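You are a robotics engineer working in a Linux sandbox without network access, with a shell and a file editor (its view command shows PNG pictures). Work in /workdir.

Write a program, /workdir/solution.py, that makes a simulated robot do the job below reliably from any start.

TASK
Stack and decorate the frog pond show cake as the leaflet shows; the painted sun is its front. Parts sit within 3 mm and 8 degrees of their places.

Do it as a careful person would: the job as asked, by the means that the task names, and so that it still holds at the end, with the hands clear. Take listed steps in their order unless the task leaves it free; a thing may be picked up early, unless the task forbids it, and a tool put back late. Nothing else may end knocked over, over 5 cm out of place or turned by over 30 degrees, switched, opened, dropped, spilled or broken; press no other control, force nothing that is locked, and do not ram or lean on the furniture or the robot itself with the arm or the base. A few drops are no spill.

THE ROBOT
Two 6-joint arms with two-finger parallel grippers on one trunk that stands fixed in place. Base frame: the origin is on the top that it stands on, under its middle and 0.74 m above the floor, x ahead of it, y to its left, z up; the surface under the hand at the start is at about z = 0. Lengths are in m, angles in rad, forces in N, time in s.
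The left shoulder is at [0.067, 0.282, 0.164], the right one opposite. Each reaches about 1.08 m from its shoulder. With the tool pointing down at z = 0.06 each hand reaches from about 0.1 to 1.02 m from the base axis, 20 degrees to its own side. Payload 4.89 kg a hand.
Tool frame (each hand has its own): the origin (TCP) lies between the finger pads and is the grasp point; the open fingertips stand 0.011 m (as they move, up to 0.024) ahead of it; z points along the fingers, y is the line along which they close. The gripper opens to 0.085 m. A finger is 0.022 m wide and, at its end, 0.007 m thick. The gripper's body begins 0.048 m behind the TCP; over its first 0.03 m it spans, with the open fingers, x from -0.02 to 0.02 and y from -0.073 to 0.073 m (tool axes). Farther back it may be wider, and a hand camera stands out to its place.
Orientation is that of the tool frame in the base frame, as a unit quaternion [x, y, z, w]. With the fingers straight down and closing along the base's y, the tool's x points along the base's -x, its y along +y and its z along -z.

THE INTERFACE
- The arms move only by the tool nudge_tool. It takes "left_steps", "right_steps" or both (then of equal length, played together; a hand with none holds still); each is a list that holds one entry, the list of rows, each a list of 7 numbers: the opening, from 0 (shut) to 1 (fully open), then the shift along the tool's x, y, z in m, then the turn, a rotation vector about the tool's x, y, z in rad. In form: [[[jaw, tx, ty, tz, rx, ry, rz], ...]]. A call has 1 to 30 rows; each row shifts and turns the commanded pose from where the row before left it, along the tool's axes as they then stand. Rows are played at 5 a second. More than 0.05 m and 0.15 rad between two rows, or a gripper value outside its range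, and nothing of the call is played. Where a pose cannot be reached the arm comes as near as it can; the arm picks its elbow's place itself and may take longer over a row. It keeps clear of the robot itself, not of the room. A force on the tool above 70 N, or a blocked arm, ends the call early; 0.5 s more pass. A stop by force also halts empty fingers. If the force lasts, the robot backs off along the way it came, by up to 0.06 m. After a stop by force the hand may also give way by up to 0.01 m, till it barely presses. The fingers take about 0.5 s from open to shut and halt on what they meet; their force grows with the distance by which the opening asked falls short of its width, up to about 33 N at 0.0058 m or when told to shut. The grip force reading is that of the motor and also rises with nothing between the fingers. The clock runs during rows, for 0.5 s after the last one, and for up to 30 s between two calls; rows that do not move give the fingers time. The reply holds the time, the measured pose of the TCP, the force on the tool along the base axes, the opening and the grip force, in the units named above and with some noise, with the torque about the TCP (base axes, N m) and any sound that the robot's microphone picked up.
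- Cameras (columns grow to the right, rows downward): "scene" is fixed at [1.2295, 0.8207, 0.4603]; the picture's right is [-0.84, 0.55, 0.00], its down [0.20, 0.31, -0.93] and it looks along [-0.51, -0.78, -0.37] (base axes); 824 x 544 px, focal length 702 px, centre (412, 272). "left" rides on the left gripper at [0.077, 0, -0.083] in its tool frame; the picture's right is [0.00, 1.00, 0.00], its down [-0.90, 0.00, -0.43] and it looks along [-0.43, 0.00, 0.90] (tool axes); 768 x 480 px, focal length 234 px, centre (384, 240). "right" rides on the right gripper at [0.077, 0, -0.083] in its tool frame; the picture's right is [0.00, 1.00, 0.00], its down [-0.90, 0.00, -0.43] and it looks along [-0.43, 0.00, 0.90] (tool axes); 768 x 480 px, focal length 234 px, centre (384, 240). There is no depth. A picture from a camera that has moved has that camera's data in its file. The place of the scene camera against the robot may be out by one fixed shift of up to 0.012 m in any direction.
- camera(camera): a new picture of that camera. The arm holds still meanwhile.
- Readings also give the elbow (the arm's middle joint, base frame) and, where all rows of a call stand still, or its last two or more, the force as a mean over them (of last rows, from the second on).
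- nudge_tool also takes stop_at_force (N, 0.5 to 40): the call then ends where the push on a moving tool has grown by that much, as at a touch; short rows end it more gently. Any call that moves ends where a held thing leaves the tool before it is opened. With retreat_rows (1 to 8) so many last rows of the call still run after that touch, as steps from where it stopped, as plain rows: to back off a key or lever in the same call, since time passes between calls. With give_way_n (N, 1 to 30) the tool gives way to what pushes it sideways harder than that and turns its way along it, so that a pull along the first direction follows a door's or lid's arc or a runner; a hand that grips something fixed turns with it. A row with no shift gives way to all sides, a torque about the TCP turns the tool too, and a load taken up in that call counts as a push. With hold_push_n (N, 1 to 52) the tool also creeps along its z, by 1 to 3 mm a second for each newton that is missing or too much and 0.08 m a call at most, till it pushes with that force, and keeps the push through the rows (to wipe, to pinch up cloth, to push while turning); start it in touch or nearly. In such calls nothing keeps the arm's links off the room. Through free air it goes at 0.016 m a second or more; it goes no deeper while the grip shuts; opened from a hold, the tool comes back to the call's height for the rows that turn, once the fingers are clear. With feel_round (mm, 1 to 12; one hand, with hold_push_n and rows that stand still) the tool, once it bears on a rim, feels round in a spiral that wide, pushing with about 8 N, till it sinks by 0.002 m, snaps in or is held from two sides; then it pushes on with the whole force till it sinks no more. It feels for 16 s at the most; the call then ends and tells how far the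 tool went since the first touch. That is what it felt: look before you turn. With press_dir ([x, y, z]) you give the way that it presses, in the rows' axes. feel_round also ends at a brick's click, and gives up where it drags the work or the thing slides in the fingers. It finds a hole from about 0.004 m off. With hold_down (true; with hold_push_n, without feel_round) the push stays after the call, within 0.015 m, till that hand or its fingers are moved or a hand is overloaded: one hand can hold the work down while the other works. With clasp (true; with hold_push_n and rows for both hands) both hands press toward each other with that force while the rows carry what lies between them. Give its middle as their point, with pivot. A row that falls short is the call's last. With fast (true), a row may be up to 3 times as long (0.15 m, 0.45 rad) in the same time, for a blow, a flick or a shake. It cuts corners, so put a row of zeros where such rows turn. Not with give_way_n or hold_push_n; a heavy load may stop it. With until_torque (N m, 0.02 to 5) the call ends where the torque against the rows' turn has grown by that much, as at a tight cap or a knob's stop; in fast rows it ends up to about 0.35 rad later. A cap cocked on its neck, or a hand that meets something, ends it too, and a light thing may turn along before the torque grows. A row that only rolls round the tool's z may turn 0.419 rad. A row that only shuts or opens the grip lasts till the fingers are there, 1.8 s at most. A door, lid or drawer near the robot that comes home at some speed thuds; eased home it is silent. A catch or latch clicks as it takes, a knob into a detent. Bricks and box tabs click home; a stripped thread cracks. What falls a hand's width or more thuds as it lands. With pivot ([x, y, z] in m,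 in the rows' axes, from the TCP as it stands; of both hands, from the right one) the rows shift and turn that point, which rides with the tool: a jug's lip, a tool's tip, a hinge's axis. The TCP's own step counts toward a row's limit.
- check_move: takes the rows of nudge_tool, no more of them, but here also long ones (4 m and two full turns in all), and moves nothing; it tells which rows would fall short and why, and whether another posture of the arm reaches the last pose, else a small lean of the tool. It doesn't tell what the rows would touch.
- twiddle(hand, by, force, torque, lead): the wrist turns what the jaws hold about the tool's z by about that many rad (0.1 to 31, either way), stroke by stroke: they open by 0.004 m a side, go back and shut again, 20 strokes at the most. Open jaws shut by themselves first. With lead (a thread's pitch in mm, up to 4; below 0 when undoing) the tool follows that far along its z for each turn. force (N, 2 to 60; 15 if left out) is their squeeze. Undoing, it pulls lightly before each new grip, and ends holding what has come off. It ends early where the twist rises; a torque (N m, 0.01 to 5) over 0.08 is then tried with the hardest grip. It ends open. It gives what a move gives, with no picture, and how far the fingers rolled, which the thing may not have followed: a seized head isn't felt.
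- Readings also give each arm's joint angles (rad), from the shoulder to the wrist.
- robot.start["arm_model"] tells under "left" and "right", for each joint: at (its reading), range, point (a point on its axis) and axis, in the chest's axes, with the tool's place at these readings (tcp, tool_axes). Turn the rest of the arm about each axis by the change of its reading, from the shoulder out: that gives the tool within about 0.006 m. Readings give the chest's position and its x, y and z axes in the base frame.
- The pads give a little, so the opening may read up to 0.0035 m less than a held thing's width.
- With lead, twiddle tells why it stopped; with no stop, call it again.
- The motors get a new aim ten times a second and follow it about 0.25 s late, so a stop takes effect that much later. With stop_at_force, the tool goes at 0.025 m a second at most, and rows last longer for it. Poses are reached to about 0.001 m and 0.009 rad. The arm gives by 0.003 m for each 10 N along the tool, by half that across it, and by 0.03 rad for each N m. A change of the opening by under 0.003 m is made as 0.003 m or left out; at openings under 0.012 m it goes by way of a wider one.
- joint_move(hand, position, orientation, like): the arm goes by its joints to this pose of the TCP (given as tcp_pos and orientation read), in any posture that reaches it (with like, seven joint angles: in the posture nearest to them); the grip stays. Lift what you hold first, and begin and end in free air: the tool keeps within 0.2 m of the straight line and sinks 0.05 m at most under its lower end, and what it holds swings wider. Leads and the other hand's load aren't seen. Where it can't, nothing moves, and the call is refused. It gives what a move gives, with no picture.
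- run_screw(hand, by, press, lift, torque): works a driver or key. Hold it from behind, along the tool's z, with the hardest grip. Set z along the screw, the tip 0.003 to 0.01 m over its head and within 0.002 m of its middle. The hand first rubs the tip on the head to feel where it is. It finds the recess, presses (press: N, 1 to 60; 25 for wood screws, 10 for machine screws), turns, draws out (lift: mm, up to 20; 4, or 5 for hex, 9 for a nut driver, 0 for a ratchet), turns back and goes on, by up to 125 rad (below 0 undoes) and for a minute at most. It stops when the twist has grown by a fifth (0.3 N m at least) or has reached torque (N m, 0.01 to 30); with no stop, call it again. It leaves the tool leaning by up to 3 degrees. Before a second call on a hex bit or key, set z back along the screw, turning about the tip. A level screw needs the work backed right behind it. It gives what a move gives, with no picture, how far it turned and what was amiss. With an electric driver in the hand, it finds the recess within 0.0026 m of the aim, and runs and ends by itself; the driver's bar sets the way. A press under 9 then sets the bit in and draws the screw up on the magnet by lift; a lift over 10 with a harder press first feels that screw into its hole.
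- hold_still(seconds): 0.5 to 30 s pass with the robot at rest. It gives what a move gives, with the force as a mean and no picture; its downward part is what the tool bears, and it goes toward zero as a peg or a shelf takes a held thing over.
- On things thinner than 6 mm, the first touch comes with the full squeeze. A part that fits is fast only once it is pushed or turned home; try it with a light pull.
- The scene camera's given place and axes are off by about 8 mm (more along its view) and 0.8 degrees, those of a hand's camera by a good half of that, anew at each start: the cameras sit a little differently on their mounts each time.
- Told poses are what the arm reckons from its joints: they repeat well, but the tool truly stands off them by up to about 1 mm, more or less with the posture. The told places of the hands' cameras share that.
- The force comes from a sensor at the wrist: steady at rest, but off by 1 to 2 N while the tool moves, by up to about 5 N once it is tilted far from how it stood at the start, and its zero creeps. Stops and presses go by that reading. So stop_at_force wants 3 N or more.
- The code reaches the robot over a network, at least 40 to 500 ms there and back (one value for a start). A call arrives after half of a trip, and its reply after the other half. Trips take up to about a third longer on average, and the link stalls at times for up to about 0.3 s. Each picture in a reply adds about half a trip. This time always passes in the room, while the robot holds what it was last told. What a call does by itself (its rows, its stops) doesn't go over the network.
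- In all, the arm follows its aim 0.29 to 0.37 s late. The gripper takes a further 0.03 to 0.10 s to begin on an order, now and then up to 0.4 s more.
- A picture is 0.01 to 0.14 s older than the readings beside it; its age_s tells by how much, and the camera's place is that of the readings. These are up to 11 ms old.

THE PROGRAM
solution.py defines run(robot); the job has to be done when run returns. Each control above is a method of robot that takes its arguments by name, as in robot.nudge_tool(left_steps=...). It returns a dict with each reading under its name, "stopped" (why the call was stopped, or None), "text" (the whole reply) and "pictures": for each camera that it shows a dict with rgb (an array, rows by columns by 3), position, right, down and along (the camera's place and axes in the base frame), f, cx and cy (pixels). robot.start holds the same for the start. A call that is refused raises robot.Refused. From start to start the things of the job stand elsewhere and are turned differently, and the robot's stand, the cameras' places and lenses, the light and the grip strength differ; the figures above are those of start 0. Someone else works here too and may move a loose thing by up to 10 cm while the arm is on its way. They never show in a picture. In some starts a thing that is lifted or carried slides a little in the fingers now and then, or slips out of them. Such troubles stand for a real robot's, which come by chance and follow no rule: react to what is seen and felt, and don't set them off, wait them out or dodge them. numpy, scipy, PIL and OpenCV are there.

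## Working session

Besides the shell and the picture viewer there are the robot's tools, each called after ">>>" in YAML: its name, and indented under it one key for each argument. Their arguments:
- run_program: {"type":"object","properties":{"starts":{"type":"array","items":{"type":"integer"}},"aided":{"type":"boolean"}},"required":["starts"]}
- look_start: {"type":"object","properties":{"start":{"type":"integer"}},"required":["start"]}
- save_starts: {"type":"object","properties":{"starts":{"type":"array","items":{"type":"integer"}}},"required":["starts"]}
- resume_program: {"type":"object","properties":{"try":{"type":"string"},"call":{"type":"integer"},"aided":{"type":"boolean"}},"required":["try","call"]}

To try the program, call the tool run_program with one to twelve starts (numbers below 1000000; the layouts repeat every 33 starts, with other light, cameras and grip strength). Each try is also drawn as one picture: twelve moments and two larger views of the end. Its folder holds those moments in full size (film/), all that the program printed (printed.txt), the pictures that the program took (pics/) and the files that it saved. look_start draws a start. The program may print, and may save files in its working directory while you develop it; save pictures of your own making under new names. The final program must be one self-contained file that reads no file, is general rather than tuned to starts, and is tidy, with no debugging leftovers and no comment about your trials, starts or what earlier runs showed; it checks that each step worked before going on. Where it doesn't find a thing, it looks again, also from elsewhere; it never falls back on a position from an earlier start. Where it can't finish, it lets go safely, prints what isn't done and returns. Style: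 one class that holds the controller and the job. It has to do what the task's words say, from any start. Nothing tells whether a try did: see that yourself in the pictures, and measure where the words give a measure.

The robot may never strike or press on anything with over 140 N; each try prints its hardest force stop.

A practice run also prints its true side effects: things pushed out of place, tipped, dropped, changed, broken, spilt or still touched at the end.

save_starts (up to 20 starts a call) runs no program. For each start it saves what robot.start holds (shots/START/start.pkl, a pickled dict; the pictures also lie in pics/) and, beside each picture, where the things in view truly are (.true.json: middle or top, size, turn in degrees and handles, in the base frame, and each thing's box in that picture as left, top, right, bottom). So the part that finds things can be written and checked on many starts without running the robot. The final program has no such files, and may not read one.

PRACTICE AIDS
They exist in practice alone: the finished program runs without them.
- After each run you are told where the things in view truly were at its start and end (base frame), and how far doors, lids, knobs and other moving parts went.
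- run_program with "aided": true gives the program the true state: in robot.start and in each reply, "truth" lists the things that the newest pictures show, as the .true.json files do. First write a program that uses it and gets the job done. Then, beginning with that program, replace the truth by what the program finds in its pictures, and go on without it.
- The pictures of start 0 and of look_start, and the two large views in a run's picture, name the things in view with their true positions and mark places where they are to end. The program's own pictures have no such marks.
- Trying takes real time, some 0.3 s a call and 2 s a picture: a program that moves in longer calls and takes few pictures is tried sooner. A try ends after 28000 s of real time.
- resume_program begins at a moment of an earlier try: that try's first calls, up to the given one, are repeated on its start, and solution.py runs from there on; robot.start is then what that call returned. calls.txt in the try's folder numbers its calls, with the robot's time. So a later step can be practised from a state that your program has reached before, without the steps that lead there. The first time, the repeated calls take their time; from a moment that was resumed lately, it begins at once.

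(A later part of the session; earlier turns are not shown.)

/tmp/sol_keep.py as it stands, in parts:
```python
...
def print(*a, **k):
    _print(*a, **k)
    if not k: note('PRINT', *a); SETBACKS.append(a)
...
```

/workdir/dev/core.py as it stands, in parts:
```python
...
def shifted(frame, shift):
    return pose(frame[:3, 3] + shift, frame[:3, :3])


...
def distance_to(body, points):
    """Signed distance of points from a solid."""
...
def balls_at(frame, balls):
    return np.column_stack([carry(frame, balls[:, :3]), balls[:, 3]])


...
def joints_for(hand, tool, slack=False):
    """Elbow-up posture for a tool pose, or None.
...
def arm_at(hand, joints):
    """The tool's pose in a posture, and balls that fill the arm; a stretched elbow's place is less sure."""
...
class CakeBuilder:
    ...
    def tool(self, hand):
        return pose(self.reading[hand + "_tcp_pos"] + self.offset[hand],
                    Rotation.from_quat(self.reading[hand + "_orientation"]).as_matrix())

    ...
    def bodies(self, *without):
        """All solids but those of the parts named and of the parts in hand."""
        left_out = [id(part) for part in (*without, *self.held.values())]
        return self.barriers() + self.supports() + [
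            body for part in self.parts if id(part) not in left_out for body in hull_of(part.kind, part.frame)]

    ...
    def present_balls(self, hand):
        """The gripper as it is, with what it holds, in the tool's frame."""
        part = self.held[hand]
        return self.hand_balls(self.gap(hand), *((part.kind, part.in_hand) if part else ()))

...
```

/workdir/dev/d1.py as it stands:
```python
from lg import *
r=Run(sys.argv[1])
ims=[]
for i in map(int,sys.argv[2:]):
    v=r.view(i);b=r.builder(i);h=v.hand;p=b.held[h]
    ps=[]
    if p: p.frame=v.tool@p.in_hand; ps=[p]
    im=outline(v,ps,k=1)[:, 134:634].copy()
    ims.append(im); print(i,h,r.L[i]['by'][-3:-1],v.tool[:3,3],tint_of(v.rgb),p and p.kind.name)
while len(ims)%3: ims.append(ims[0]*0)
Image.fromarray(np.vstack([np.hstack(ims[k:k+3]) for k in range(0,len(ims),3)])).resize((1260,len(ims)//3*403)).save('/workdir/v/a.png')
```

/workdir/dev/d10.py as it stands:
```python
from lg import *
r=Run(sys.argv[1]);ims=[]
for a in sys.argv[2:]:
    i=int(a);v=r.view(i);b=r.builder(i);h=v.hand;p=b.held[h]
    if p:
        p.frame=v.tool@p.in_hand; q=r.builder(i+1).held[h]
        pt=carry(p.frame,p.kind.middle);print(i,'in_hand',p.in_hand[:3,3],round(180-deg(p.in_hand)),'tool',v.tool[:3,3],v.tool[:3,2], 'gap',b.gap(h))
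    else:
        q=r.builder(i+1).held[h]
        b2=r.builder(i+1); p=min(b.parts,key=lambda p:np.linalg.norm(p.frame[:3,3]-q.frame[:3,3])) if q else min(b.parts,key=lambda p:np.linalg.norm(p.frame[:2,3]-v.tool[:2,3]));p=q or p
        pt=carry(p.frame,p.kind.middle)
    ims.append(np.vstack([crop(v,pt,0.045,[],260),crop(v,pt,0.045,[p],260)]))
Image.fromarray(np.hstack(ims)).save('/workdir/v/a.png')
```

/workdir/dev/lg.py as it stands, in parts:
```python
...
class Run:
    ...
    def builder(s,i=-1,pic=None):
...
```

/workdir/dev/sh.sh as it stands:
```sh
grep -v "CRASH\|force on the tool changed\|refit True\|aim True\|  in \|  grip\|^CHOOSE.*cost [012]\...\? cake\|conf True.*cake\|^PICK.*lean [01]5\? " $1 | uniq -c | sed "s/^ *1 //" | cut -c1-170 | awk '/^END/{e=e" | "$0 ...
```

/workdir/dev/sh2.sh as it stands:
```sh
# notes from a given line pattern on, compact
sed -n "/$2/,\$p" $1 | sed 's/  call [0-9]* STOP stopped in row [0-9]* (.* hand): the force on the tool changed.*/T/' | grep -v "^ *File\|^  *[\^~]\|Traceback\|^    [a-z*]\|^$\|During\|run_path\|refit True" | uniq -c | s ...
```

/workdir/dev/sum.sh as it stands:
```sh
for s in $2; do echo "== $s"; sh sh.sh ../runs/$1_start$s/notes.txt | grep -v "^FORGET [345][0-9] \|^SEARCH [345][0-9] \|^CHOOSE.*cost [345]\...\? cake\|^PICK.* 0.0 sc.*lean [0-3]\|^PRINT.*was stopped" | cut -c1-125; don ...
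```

```bash
cd /workdir/dev; sh sh2.sh ../runs/027_start79/notes.txt "CHOOSE right middle" 60; grep -n "refit.*middle" ../runs/027_start79/notes.txt
```

```text
CHOOSE right middle tier [ 725.3 -326.3    1.6] 0.5 cost 0.18 cake cpu 128
PICK 353-364 pic83 right middle tier [ 725.9 -327.     0.2] 0.0 sc 0.94 lean 15 spin 30 gap 11.9 Fz -2.3
  aim True [-0.2  0.2 -0. ]
  grip pic85 [-0.2 -0.  -0.8] [ 0.  0. -0.] sc 0.84
  in [-0.1 -0.1  0.8] F [-0.8 -0.3  3.2] calls 4
  conf True pic86 0.9 [0. 0. 0.] cake t 781
CHOOSE right small tier [ 919.7 -329.3    1. ] 0.9 cost 0.21 cake cpu 130
PICK 375-386 pic88 right small tier [ 920.3 -329.2    0. ] 0.0 sc 0.95 lean 15 spin 60 gap 53.7 Fz -0.8
  grip pic89 [-0.1  0.2 -0.3] [-0.  0.  0.] sc 0.96
  aim True [ 0.5 -0.3 -0. ]
  in [-0.1  0.2  0.8] F [ 0.  -0.2  3.6] calls 4
  conf True pic90 0.85 [0. 0. 0.] cake t 822
CHOOSE left frog [774.1 452.   -0.3] 0.8 cost 0.37 cake cpu 131
PICK 395-404 pic92 left frog [774.1 451.7   0. ] 0.0 sc 0.93 lean 0 spin -135 gap 34.3 Fz 1.1
  grip pic93 [0.  0.2 2.6] [-0.3 -0.   0. ] sc 0.91
  aim True [ 0.   0.1 -0.1]
T;  in [ 0.2 -0.2 -2.1] F [-0.2  0.8  3. ] calls 7
  conf True pic94 0.93 [ 0.1 -0.2 -2.3] cake t 874
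CHOOSE right candle [ 876.9 -186.5   13.1] 1.1 cost 1.1 cake cpu 136
PICK 418-428 pic96 right candle [ 876.5 -186.4   11.8] 0.0 sc 0.72 lean 10 spin 90 gap 10.0 Fz -0.8
  grip pic97 [-0.1  0.2 -0.5] [-0.  0.  0.] sc 0.67
  aim True [ 0.4  0.  -0. ]
  in [-0.2 -0.2  0.4] F [-0.3  0.3  3.1] calls 6
  conf True pic100 0.75 [-0.2  0.1 -3. ] cake t 928
CHOOSE right candle [ 822.2 -185.8   13. ] 1.1 cost 1.87 cake cpu 150
PICK 443-456 pic103 right candle [ 822.4 -186.6   11.8] 0.0 sc 0.65 lean 10 spin 90 gap 10.0 Fz -0.2
  grip pic104 [-0.   0.2 -0.1] [-0. -0.  0.] sc 0.64
  aim True [-0.1 -0.  -0. ]
T;PRINT setback: the right hand was stopped: stopped in row 3 (right hand): the force on the tool changed by as much as was asked; the command
  grip pic105 [ 0.1 -0.4  0.5] [ 0.1  0.  -0. ] sc 0.64
  aim True [ 1.  -0.2 -0. ]
T;PRINT setback: the part bears too early
  grip pic106 [-0.1  0.4 -0.8] [-0.1 -0.   0. ] sc 0.65
  aim True [-0.2  0.2  0. ]
T;PRINT setback: the part bears too early
  grip pic107 [ 0.1 -0.2  0.8] [ 0. -0. -0.] sc 0.65
  aim True [0.1 0.1 0.1]
  grip pic108 [-0.1 -0.1 -0.4] [ 0. -0. -0.] sc 0.65
  in [ 1.4  0.5 -0.2] F [-0.3  0.2  2.1] calls 12
  conf True pic109 0.65 [-0.  0.  0.] BOARD t 1043
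CHOOSE right candle [ 821.9 -186.6   11.9] 0.0 cost 2.22 cake cpu 180
PICK 494-502 pic111 right candle [ 822.4 -186.2   11.9] 0.0 sc 0.7 lean 15 spin 90 gap 10.0 Fz -0.2
  grip pic112 [-0.1 -0.1  0.5] [-0. -0. -0.] sc 0.77
      3   aim False [0. 0. 0.]
PRINT setback: the place for the candle does not show
  grip pic115 [-0.2  0.1  0.9] [0. 0. 0.] sc 0.77
      3   aim False [0. 0. 0.]
PRINT setback: the place for the candle does not show
  grip pic118 [-0.1  0.   0.4] [0. 0. 0.] sc 0.76
      3   aim False [0. 0. 0.]
PRINT setback: the place for the candle does not show
  grip pic121 [ 0.1 -0.  -0.5] [-0. -0. -0.] sc 0.7
  aim True [0.5 0.2 0.1]
  in [ 0.3  0.1 -1.1] F [-1.4  0.   2.2] calls 6
  conf True pic122 0.68 [-0.  0.  0.] BOARD t 1179
CHOOSE right candle [ 821.8 -187.    11.5] 0.0 cost 2.16 cake cpu 201
PICK 540-549 pic124 right candle [ 830.  -180.9   11.6] 8.2 sc 0.75 lean 15 spin 90 gap 10.0 Fz -0.1
  grip pic125 [-1.3  0.   4.8] [ 0. -0.  0.] sc 0.71
      3   aim False [0. 0. 0.]
PRINT setback: the place for the candle does not show
125:  refit True middle tier pic82 [ 726.  -326.8    0.2] 0.0 0.97
126:  refit True middle tier pic83 [ 725.9 -327.     0.2] 0.0 0.94
```

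View /workdir/runs/027_start79/film.png

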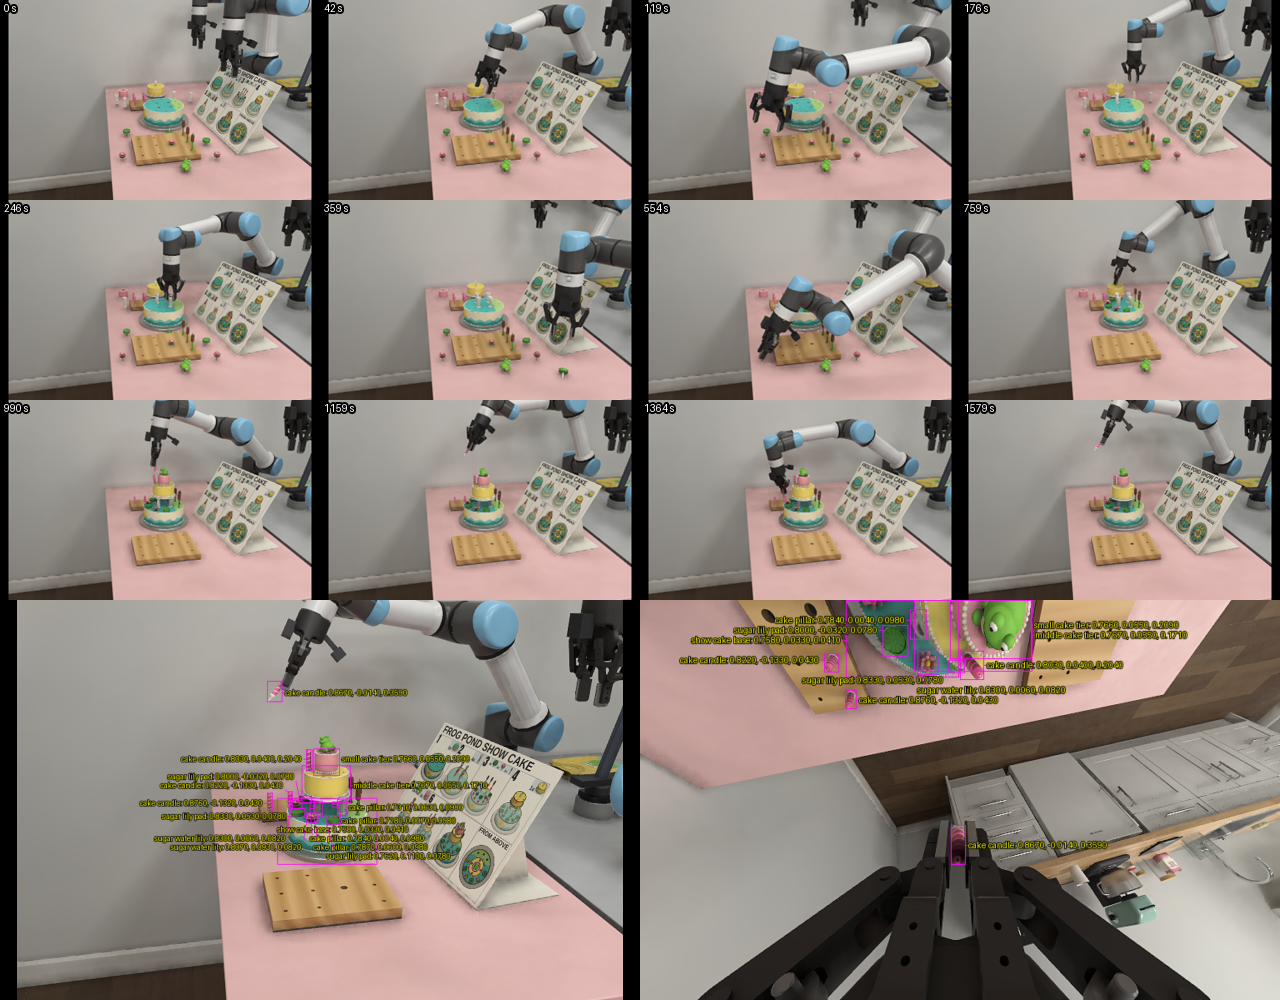

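```bash
cd /workdir/dev; python d1.py 027_start79 100 104 105 106 107 112; sed -n '456,482p' ../runs/027_start79/calls.txt | cut -c1-150; cat > f9.py <<'E'
from lg import *
r=Run('027_start79')
for i in (104,105,106):
    b=r.builder(i);p=b.held['right'];t=b.tool('right');print(i,r.L[i]['n'],t[:3,3],t[:3,2],t[:3,1],joints_for('right',t),b.reading['right_joint angles'])
    home=shifted(t,-Z*(0.04+0.013))
    for dz in (0.03,0.017,0.013,0):
        tt=shifted(home,Z*dz);hb=balls_at(tt,b.present_balls('right'));S=b.bodies();D=np.array([(distance_to(s,hb[:,:3])-hb[:,3]) for s in S]);o=np.argsort(D.min(1))[:3]
        arm=arm_at('right',joints_for('right',tt))[1];A=np.array([(distance_to(s,arm[:,:3])-arm[:,3]) for s in S])
        print('  ',dz,[(round(D[k].min()*1e3,1),S[k].frame[:3,3].round(3).tolist(),(b.present_balls('right')[D[k].argmin()][:3]*1e3).round().tolist()) for k in o[:2]],round(A.min()*1e3),S[A.min(1).argmin()].frame[:3,3])
print(b.mishaps['right'])
for j in r.builder(108).mishaps['right']: print(arm_at('right',j)[0][:3,3])
E
python f9.py
```

```text
100 right ['confirm', 'look_at'] [0.7865 0.0001 0.3118] [  0.239  -0.04  159.   ] None
104 right ['deliver', 'put'] [0.8051 0.0307 0.291 ] [  0.2373  -0.0382 171.    ] candle
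105 right ['deliver', 'put'] [0.8039 0.0348 0.2908] [  0.2271  -0.0372 189.    ] candle
106 right ['deliver', 'put'] [0.8053 0.0325 0.2915] [  0.2316  -0.0371 185.    ] candle
107 right ['deliver', 'put'] [ 0.8287 -0.1855  0.13  ] [  0.2407  -0.0387 158.    ] candle
112 right ['deliver', 'put'] [0.804  0.0312 0.2914] [  0.236  -0.037 181.   ] candle
456 978.0 s nudge_tool
457 983.8 s nudge_tool
458 983.9 s camera
459 986.6 s nudge_tool
460 987.8 s nudge_tool
461 990.2 s nudge_tool
462 993.4 s nudge_tool
463 993.4 s camera
464 996.1 s nudge_tool
465 997.4 s nudge_tool
466 998.7 s nudge_tool
467 1000.0 s nudge_tool
468 1001.5 s nudge_tool
469 1003.9 s nudge_tool
470 1006.0 s nudge_tool
471 1006.1 s camera
472 1008.8 s nudge_tool
473 1010.1 s nudge_tool
474 1011.5 s nudge_tool
475 1012.8 s nudge_tool
476 1014.2 s nudge_tool
477 1016.5 s nudge_tool
478 1021.3 s nudge_tool
479 1021.3 s camera
480 1024.0 s nudge_tool
481 1025.3 s nudge_tool
482 1026.6 s nudge_tool
104 458 [0.8051 0.0307 0.291 ] [ 0.1712 -0.009  -0.9852] [0.0581 0.9983 0.001 ] None [0.412, 0.974, 0.0, 0.309, 1.438, 1.646, 0.463]
   0.03 [(np.float64(-2.1), [0.799, 0.031, 0.208], [18.0, -3.0, 63.0]), (np.float64(4.0), [0.799, 0.031, 0.23], [15.0, -5.0, 38.0])] 85 [0.759  0.0335 0.2586]
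   0.017 [(np.float64(-2.1), [0.799, 0.031, 0.208], [18.0, -3.0, 63.0]), (np.float64(2.4), [0.799, 0.031, 0.185], [15.0, -2.0, 63.0])] 72 [0.759  0.0335 0.2586]
   0.013 [(np.float64(-2.1), [0.799, 0.031, 0.208], [17.0, -3.0, 56.0]), (np.float64(-1.6), [0.799, 0.031, 0.185], [15.0, -2.0, 63.0])] 68 [0.759  0.0335 0.2586]
   0 [(np.float64(-13.6), [0.759, 0.033, 0.163], [19.0, -2.0, 62.0]), (np.float64(-1.6), [0.799, 0.031, 0.185], [13.0, -2.0, 50.0])] 55 [0.759  0.0335 0.2586]
105 463 [0.8039 0.0348 0.2908] [ 0.1521  0.0752 -0.9855] [-0.451   0.8925 -0.0015] [ 0.3912  0.9326  0.3929 -0.1702  0.0115 -0.0758] [0.391, 0.934, 0.0, 0.391, 1.496, 1.559, -0.075]
   0.03 [(np.float64(-3.1), [0.799, 0.031, 0.208], [16.0, -3.0, 50.0]), (np.float64(3.0), [0.799, 0.031, 0.23], [13.0, -5.0, 38.0])] 85 [0.7588 0.0335 0.2586]
   0.017 [(np.float64(-3.1), [0.799, 0.031, 0.208], [16.0, -3.0, 50.0]), (np.float64(2.3), [0.799, 0.031, 0.185], [14.0, 0.0, 63.0])] 72 [0.7588 0.0335 0.2586]
   0.013 [(np.float64(-3.1), [0.799, 0.031, 0.208], [16.0, -3.0, 50.0]), (np.float64(-1.7), [0.799, 0.031, 0.185], [14.0, 0.0, 63.0])] 68 [0.7588 0.0335 0.2586]
   0 [(np.float64(-13.7), [0.759, 0.033, 0.163], [18.0, 3.0, 63.0]), (np.float64(-1.7), [0.799, 0.031, 0.185], [12.0, 0.0, 50.0])] 55 [0.7588 0.0335 0.2586]
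106 471 [0.8053 0.0325 0.2915] [ 0.1767  0.0326 -0.9837] [-0.2072  0.9783 -0.0048] [ 0.4024  0.9351  0.3891 -0.1764 -0.0393  0.1898] [0.403, 0.941, 0.0, 0.377, 1.494, 1.609, 0.19]
   0.03 [(np.float64(-3.0), [0.799, 0.031, 0.208], [20.0, 1.0, 63.0]), (np.float64(3.3), [0.799, 0.031, 0.23], [18.0, 1.0, 38.0])] 85 [0.7598 0.0334 0.2586]
   0.017 [(np.float64(-2.9), [0.799, 0.031, 0.208], [19.0, 1.0, 56.0]), (np.float64(2.4), [0.799, 0.031, 0.185], [19.0, 2.0, 63.0])] 72 [0.7598 0.0334 0.2586]
   0.013 [(np.float64(-2.9), [0.799, 0.031, 0.208], [19.0, 1.0, 56.0]), (np.float64(-1.6), [0.799, 0.031, 0.185], [19.0, 2.0, 63.0])] 68 [0.7598 0.0334 0.2586]
   0 [(np.float64(-13.6), [0.76, 0.033, 0.163], [19.0, 2.0, 63.0]), (np.float64(-1.6), [0.799, 0.031, 0.185], [17.0, 2.0, 50.0])] 55 [0.7598 0.0334 0.2586]
[array([ 0.0926,  0.9098,  0.9817, -0.1352,  0.1108, -0.6824]), array([ 0.4119,  0.9172,  0.5124, -0.1598, -0.0793,  0.4637]), array([ 0.4119,  0.9172,  0.5124, -0.1598, -0.0793,  0.4637]), array([ 0.3901,  0.8884,  0.5689, -0.182 ,  0.0104, -0.0833])]
[ 0.8805 -0.1823  0.0765]
[0.8045 0.0305 0.2553]
[0.8045 0.0305 0.2553]
[0.8048 0.0338 0.2565]
[0.806  0.0326 0.2529]
```

View /workdir/v/a.png

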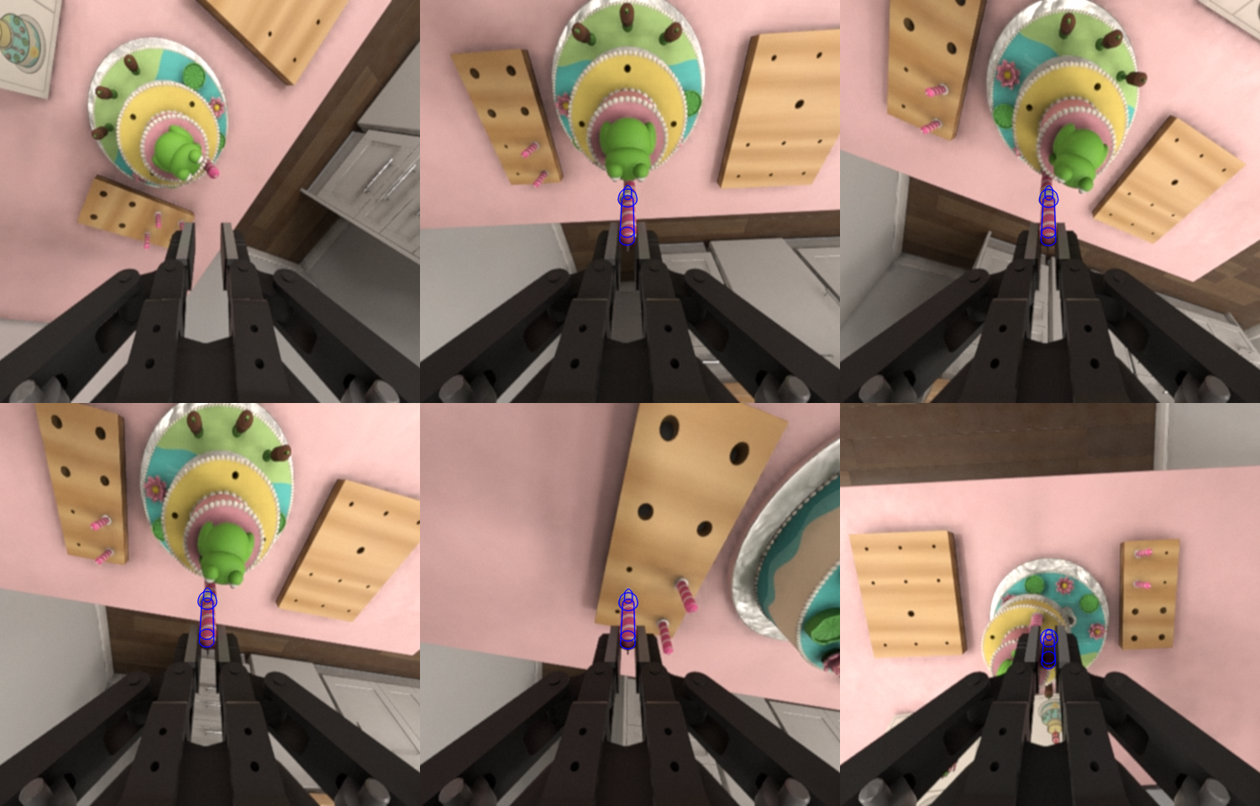

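```bash
cd /workdir/dev; for s in 82 102; do echo == $s; sh sh2.sh ../runs/027_start$s/notes.txt "CHOOSE" 400 | grep -B7 -A5 "hole was not\|calls [1-9][0-9]" | cut -c1-130; done; sh sum.sh 027 "80 81 83 86 103" | grep -v "^PICK.* 0.0 sc"
```

```text
== 82
PICK 38-49 pic18 right pillar [ 828.5 -228.8   10.5] 90.0 sc 0.82 lean 90 spin 90 gap 20.0 Fz -0.4
  aim True [0. 0. 0.]
CHOOSE right pillar [ 812.6 -299.1   10.6] 89.9 cost 3.21 cake cpu 34
PICK 56-64 pic21 right pillar [ 813.1 -297.8   10.5] 90.0 sc 0.88 lean 60 spin 90 gap 19.2 Fz -3.7
  grip pic22 [0. 0. 0.] [0. 0. 0.] sc 0.88
  aim True [0.3 0.6 0.4]
T;  grip pic23 [-2.4 -0.  -1.4] [ 0.  0. -0.] sc 0.7
  in [-0.7  1.1 -0. ] F [-0.6 -0.   8.5] calls 16
  conf True pic24 0.73 [ 0. -0.  0.] cake t 214
CHOOSE right pillar [ 734.3 -421.8    1.3] 0.2 cost 0.68 cake cpu 38
PICK 86-97 pic26 right pillar [ 733.6 -423.2    0. ] 0.0 sc 0.96 lean 30 spin 90 gap 20.0 Fz -3.2
  grip pic27 [-0.8  0.   1.5] [0. 0. 0.] sc 0.97
  aim True [-0.5 -1.2 -0. ]
--
  aim True [-0.2 -0.1 -0. ]
  in [-0.   0.1  1.5] F [-0.7 -1.   0. ] calls 6
  conf True pic57 0.61 [-0. -0.  0.] cake t 597
CHOOSE left water lily [720.7 253.1   6.4] 10.4 cost 2.59 cake cpu 98
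PICK 256-269 pic60 left water lily [719.9 241.4   7.4] 12.2 sc 0.75 lean 0 spin 90 gap 28.0 Fz -1.0
  grip pic61 [-0.  -0.3 -0.2] [-0.  0.  0.] sc 0.72
  aim True [-0.2  0.  -0.1]
T;PRINT setback: the hole was not found
  grip pic62 [ 0.  -0.1  1. ] [0. 0. 0.] sc 0.73
  aim True [ 0.2  0.  -0.1]
6T;PRINT setback: the hole was not found
  grip pic63 [-0.  -0.1  0.4] [-0. -0. -0.] sc 0.71
  aim True [-0.3  0.1  0.1]
10T;PRINT setback: the hole was not found
  grip pic64 [-0.  -0.2 -0.4] [ 0. -0. -0.] sc 0.65
  aim True [-0.   0.   0.1]
6T;PRINT setback: the hole was not found
T;FORGET 766 pic64 water lily [719.1 240.1   6.9] 0.65
SEARCH 770 pic66 missing [] t 1436
CHOOSE left water lily [720.8 243.    6.8] 7.5 cost 2.88 cake cpu 114
PICK 770-778 pic68 left water lily [720.7 243.    9.1] 6.4 sc 0.74 lean 0 spin 90 gap 27.6 Fz -0.8
  grip pic69 [0.  0.1 0.4] [ 0.1  0.  -0. ] sc 0.67
  aim True [-0.1 -0.   0. ]
20T;  grip pic70 [-0.  -0.1  0.7] [-0.1  0.  -0. ] sc 0.67
  in [4.3 2.  7.3] F [-1.2 -1.5 -0.2] calls 103
  conf True pic71 0.66 [ 0. -0.  0.] cake t 1643
CHOOSE left bulrush [637.3 267.8   8.7] 0.4 cost 0.13 cake cpu 123
PICK 888-897 pic73 left bulrush [637.8 267.2   8.8] 0.0 sc 0.83 lean 0 spin 90 gap 12.0 Fz -1.0
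  grip pic74 [-0.  -0.1  0.8] [0. 0. 0.] sc 0.88
  aim True [ 0.3 -0.1 -0. ]
--
  conf True pic111 0.65 [-0. -0.  0.] cake t 2053
CHOOSE right candle [ 904.1 -123.7   11.9] 1.1 cost 0.38 cake cpu 158
PICK 1084-1092 pic113 right candle [ 904.6 -124.3   12.4] 0.0 sc 0.71 lean 5 spin 90 gap 10.0 Fz -0.5
  grip pic114 [0.  0.  0.3] [-0.  0.  0.] sc 0.71
  aim True [-0.1  0.6  0. ]
  in [0.4 0.5 0.3] F [-1.2 -0.7  2.8] calls 6
  conf True pic115 0.66 [0. 0. 0.] cake t 2094
cpu 161 sim 2100.3 calls 1105 pics 117
== 102
  in [-0.5  0.1 -0.3] F [-1.2  0.4  2.4] calls 6
  conf True pic64 0.67 [-0.  0.  0.] cake t 682
CHOOSE left water lily [883.1 410.4   5.3] 6.1 cost 3.04 cake cpu 122
PICK 266-274 pic66 left water lily [881.3 414.5   0. ] 0.0 sc 0.83 lean 15 spin 90 gap 27.2 Fz -1.2
  grip pic67 [ 0.3 -0.9 -1. ] [-0.  0. -0.] sc 0.81
  aim True [0.4 0.  0. ]
17T;  grip pic68 [-0.2  0.   0.7] [0. 0. 0.] sc 0.78
  in [0.3 5.5 8.7] F [-0.   0.1 -0.3] calls 119
  conf True pic69 0.63 [0. 0. 0.] cake t 924
CHOOSE left bulrush [713.6 253.5   8.5] 0.5 cost 0.06 cake cpu 126
PICK 398-406 pic71 left bulrush [712.7 253.3   9.1] 0.0 sc 0.85 lean 0 spin 90 gap 12.5 Fz -0.2
  grip pic72 [0.  0.2 0.9] [-0.  0.  0.] sc 0.78
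  aim True [-0.4 -0.5 -0. ]
--
CHOOSE left frog [957.5 384.9  18.9] 91.8 cost 14.34 TABLE cpu 143
PICK 507-515 pic95 left frog [957.8 384.5  19.2] 93.9 sc 0.74 lean 120 spin 167 gap 34.5 Fz -0.3
  aim True [0. 0. 0.]
CHOOSE left frog [743.  530.2  15.7] 75.2 cost 4.3 BOARD cpu 152
PICK 521-529 pic98 left frog [746.  526.1   9.4] 79.7 sc 0.68 lean 30 spin 165 gap 33.5 Fz -0.5
  grip pic99 [0.3 0.4 0.5] [ 0.  0. -0.] sc 0.69
  aim True [ 0.1 -0.2  0.2]
21T;PRINT setback: the hole was not found
  grip pic100 [ 0.1 -0.6  0.2] [-0.  0.  0.] sc 0.68
  aim True [-0.2  0.2  0.1]
22T;  grip pic101 [0.4 0.1 0.6] [ 0. -0. -0.] sc 0.66
  in [ 6.4 -2.3  6.6] F [ 0.  -1.1  1.3] calls 107
  conf True pic102 0.83 [ 0.1 -0.2  0.4] BOARD t 1630
CHOOSE left frog [774.8 315.1  13.3] 0.0 cost 0.96 cake cpu 161
PICK 767-777 pic104 left frog [775.2 314.7  12.9] 0.0 sc 0.96 lean 0 spin -75 gap 34.0 Fz -0.3
  grip pic105 [-0.   0.9 -1.1] [ 0. -0. -0.] sc 0.94
  aim True [0.6 0.3 0. ]
--
  conf True pic120 0.62 [ 0.  0. -0.] cake t 1899
CHOOSE right candle [ 857.9 -126.2   12.2] 0.9 cost 0.33 cake cpu 219
PICK 864-874 pic122 right candle [ 858.1 -126.5   11.5] 0.0 sc 0.71 lean 5 spin 90 gap 10.0 Fz -0.7
  grip pic123 [-0.1 -0.  -0.7] [-0. -0.  0.] sc 0.69
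  aim True [ 0.4 -0.3  0. ]
  in [-0.1  0.1 -0.1] F [-1.2 -0.5  2.4] calls 6
  conf True pic124 0.64 [-0. -0. -0.] cake t 1946
cpu 223 sim 1953.0 calls 887 pics 126
== 80
PICK 373-391 pic89 left frog [555.2 276.8  18. ] 94.9 sc 0.84 lean 45 spin -130 gap 34.3 Fz -0.9
cpu 175 sim 1251.7 calls 504 pics 113

== 81
CHOOSE left frog [625.2 243.4  18.9] 94.9 cost 15.05 TABLE cpu 115
PICK 385-394 pic81 left frog [624.8 242.8  21. ] 98.1 sc 0.9 lean 105 spin -79 gap 34.4 Fz -1.1
CHOOSE left frog [583.1 310.   15.6] 74.8 cost 4.58 BOARD cpu 124
PICK 400-409 pic84 left frog [586.9 317.4  18.8] 95.4 sc 0.93 lean 60 spin -106 gap 34.0 Fz -0.7
  conf True pic86 0.96 [-0.1  0.2 -0.4] BOARD t 968
cpu 188 sim 1244.9 calls 529 pics 110

== 83
PRINT setback: the part bears too early
  aim False [0. 0. 0.]
      2   aim False [0. 0. 0.]
cpu 196 sim 1071.3 calls 491 pics 108

== 86
  call 181 STOP stopped in row 10 (left hand): the held thing left the tool; the commanded pose is now the measured one
FORGET 182 pic47 lily pad [809.7 391.2 163.5] 0.9
SEARCH 186 pic49 missing [] t 482
PICK 212-223 pic56 left water lily [766.  174.    1.4] 65.0 sc 0.59 lean 60 spin 90 gap 27.1 Fz -1.2
cpu 151 sim 1246.6 calls 497 pics 112

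== 103
      2 FORGET 239 pic59 water lily [961.2  94.6   0. ] 0.78
PRINT setback: the water lily is not where it was
SEARCH 244 pic61 missing [] t 568
CHOOSE left water lily [968.5 154.1  35.8] 177.4 cost 8.93 TABLE cpu 117
PICK 244-255 pic63 left water lily [967.6 153.6  35. ] 180.0 sc 0.7 lean 140 spin 90 gap 5.9 Fz -0.4
cpu 183 sim 1162.5 calls 511 pics 113
```

```bash
cd /workdir/dev; python - <<'E'
from lg import *
r=Run('027_start82')
for i in (57,61,62,63,64,69,70,74):
    R=r.L[i]['state']['reading'];print(i,r.L[i]['n'],{k:v for k,v in R.items() if k.startswith('left') and ('force' in k or 'mom' in k)})
print(R.keys())
E
python d10.py 027_start82 59 60 61 62 63 69 70; cp ../v/a.png ../v/b.png; python d10.py 027_start102 65 66 67 97 98 99 101; sed -n '270,292p' ../runs/027_start82/calls.txt | tr '\n' ';'
```

```text
57 256 {'left_force': [-0.5, -0.5, -0.3], 'left_mean force': [-0.53, -0.74, -0.31], 'left_moment': [0.11, -0.1, -0.01], 'left_gripper_force': 0.1}
61 272 {'left_force': [-0.3, 0.3, -0.4], 'left_mean force': [-0.17, 0.18, -0.33], 'left_moment': [-0.06, -0.05, -0.01], 'left_gripper_force': 32.9}
62 390 {'left_force': [-0.7, 0.2, 0.1], 'left_mean force': [-0.01, -0.01, -0.05], 'left_moment': [-0.03, -0.1, -0.02], 'left_gripper_force': 32.9}
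63 516 {'left_force': [-0.8, -0.6, -0.2], 'left_mean force': [-0.75, -0.53, -0.21], 'left_moment': [0.09, -0.12, 0.0], 'left_gripper_force': 32.9}
64 638 {'left_force': [-0.1, -0.5, 0.1], 'left_mean force': [-0.1, -0.41, -0.18], 'left_moment': [0.07, -0.01, 0.01], 'left_gripper_force': 32.8}
69 782 {'left_force': [-1.2, 0.0, -1.2], 'left_mean force': [-1.16, -0.17, -0.76], 'left_moment': [0.02, -0.15, -0.03], 'left_gripper_force': 32.4}
70 885 {'left_force': [-1.2, -1.5, -0.2], 'left_moment': [0.17, -0.17, -0.01], 'left_gripper_force': 33.0}
74 899 {'left_force': [-0.8, -0.2, -1.2], 'left_mean force': [-0.8, -0.5, -0.92], 'left_moment': [0.04, -0.09, -0.01], 'left_gripper_force': 32.7}
dict_keys(['stopped', 'time', 'left_tcp_pos', 'left_orientation', 'left_force', 'left_mean force', 'left_moment', 'left_finger_gap', 'left_gripper_force', 'left_joint angles', 'left_elbow', 'right_tcp_pos', 'right_orientation', 'right_force', 'right_mean force', 'right_moment', 'right_finger_gap', 'right_gripper_force', 'right_joint angles', 'right_elbow', "left joints allow a turn about the tool's z of", 'chest position', 'chest axes'])
61 in_hand [0.0057 0.     0.0482] 0 tool [0.7857 0.1202 0.1709] [-0.0005  0.0019 -1.    ] gap 0.028
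62 in_hand [ 0.0057 -0.0003  0.048 ] 0 tool [0.7816 0.1232 0.1703] [-0.0012  0.0016 -1.    ] gap 0.028
63 in_hand [ 0.0057 -0.0004  0.049 ] 0 tool [0.7794 0.123  0.1715] [ 0. -0. -1.] gap 0.028
69 in_hand [-0.0059  0.      0.0483] 0 tool [0.7861 0.1204 0.1698] [-0.0035  0.0053 -1.    ] gap 0.0276
70 in_hand [-0.0059  0.0001  0.0487] 0 tool [0.79   0.1222 0.1201] [ 0.0039  0.001  -1.    ] gap 0.0276
67 in_hand [-0.0008  0.      0.0436] 15 tool [0.8573 0.0347 0.1633] [ 0.     -0.2553 -0.9669] gap 0.0272
99 in_hand [0.0131 0.     0.0436] 30 tool [0.7678 0.3224 0.109 ] [ 0.3541 -0.3591 -0.8635] gap 0.0335
101 in_hand [ 0.0135 -0.0002  0.0444] 30 tool [0.7711 0.316  0.0647] [ 0.4878 -0.1355 -0.8624] gap 0.0333
270 639.6 s nudge_tool;271 642.1 s nudge_tool;272 642.4 s camera;273 645.4 s nudge_tool;274 646.8 s nudge_tool;275 648.3 s nudge_tool;276 649.8 s nudge_tool;277 652.0 s nudge_tool;278 653.1 s nudge_tool;279 654.6 s nudge_tool;280 656.0 s nudge_tool;281 657.5 s nudge_tool;282 659.7 s nudge_tool;283 660.8 s nudge_tool;284 662.2 s nudge_tool;285 663.7 s nudge_tool;286 665.2 s nudge_tool;287 667.4 s nudge_tool;288 668.5 s nudge_tool;289 670.0 s nudge_tool;290 671.4 s nudge_tool;291 672.9 s nudge_tool;292 675.1 s nudge_tool;
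```

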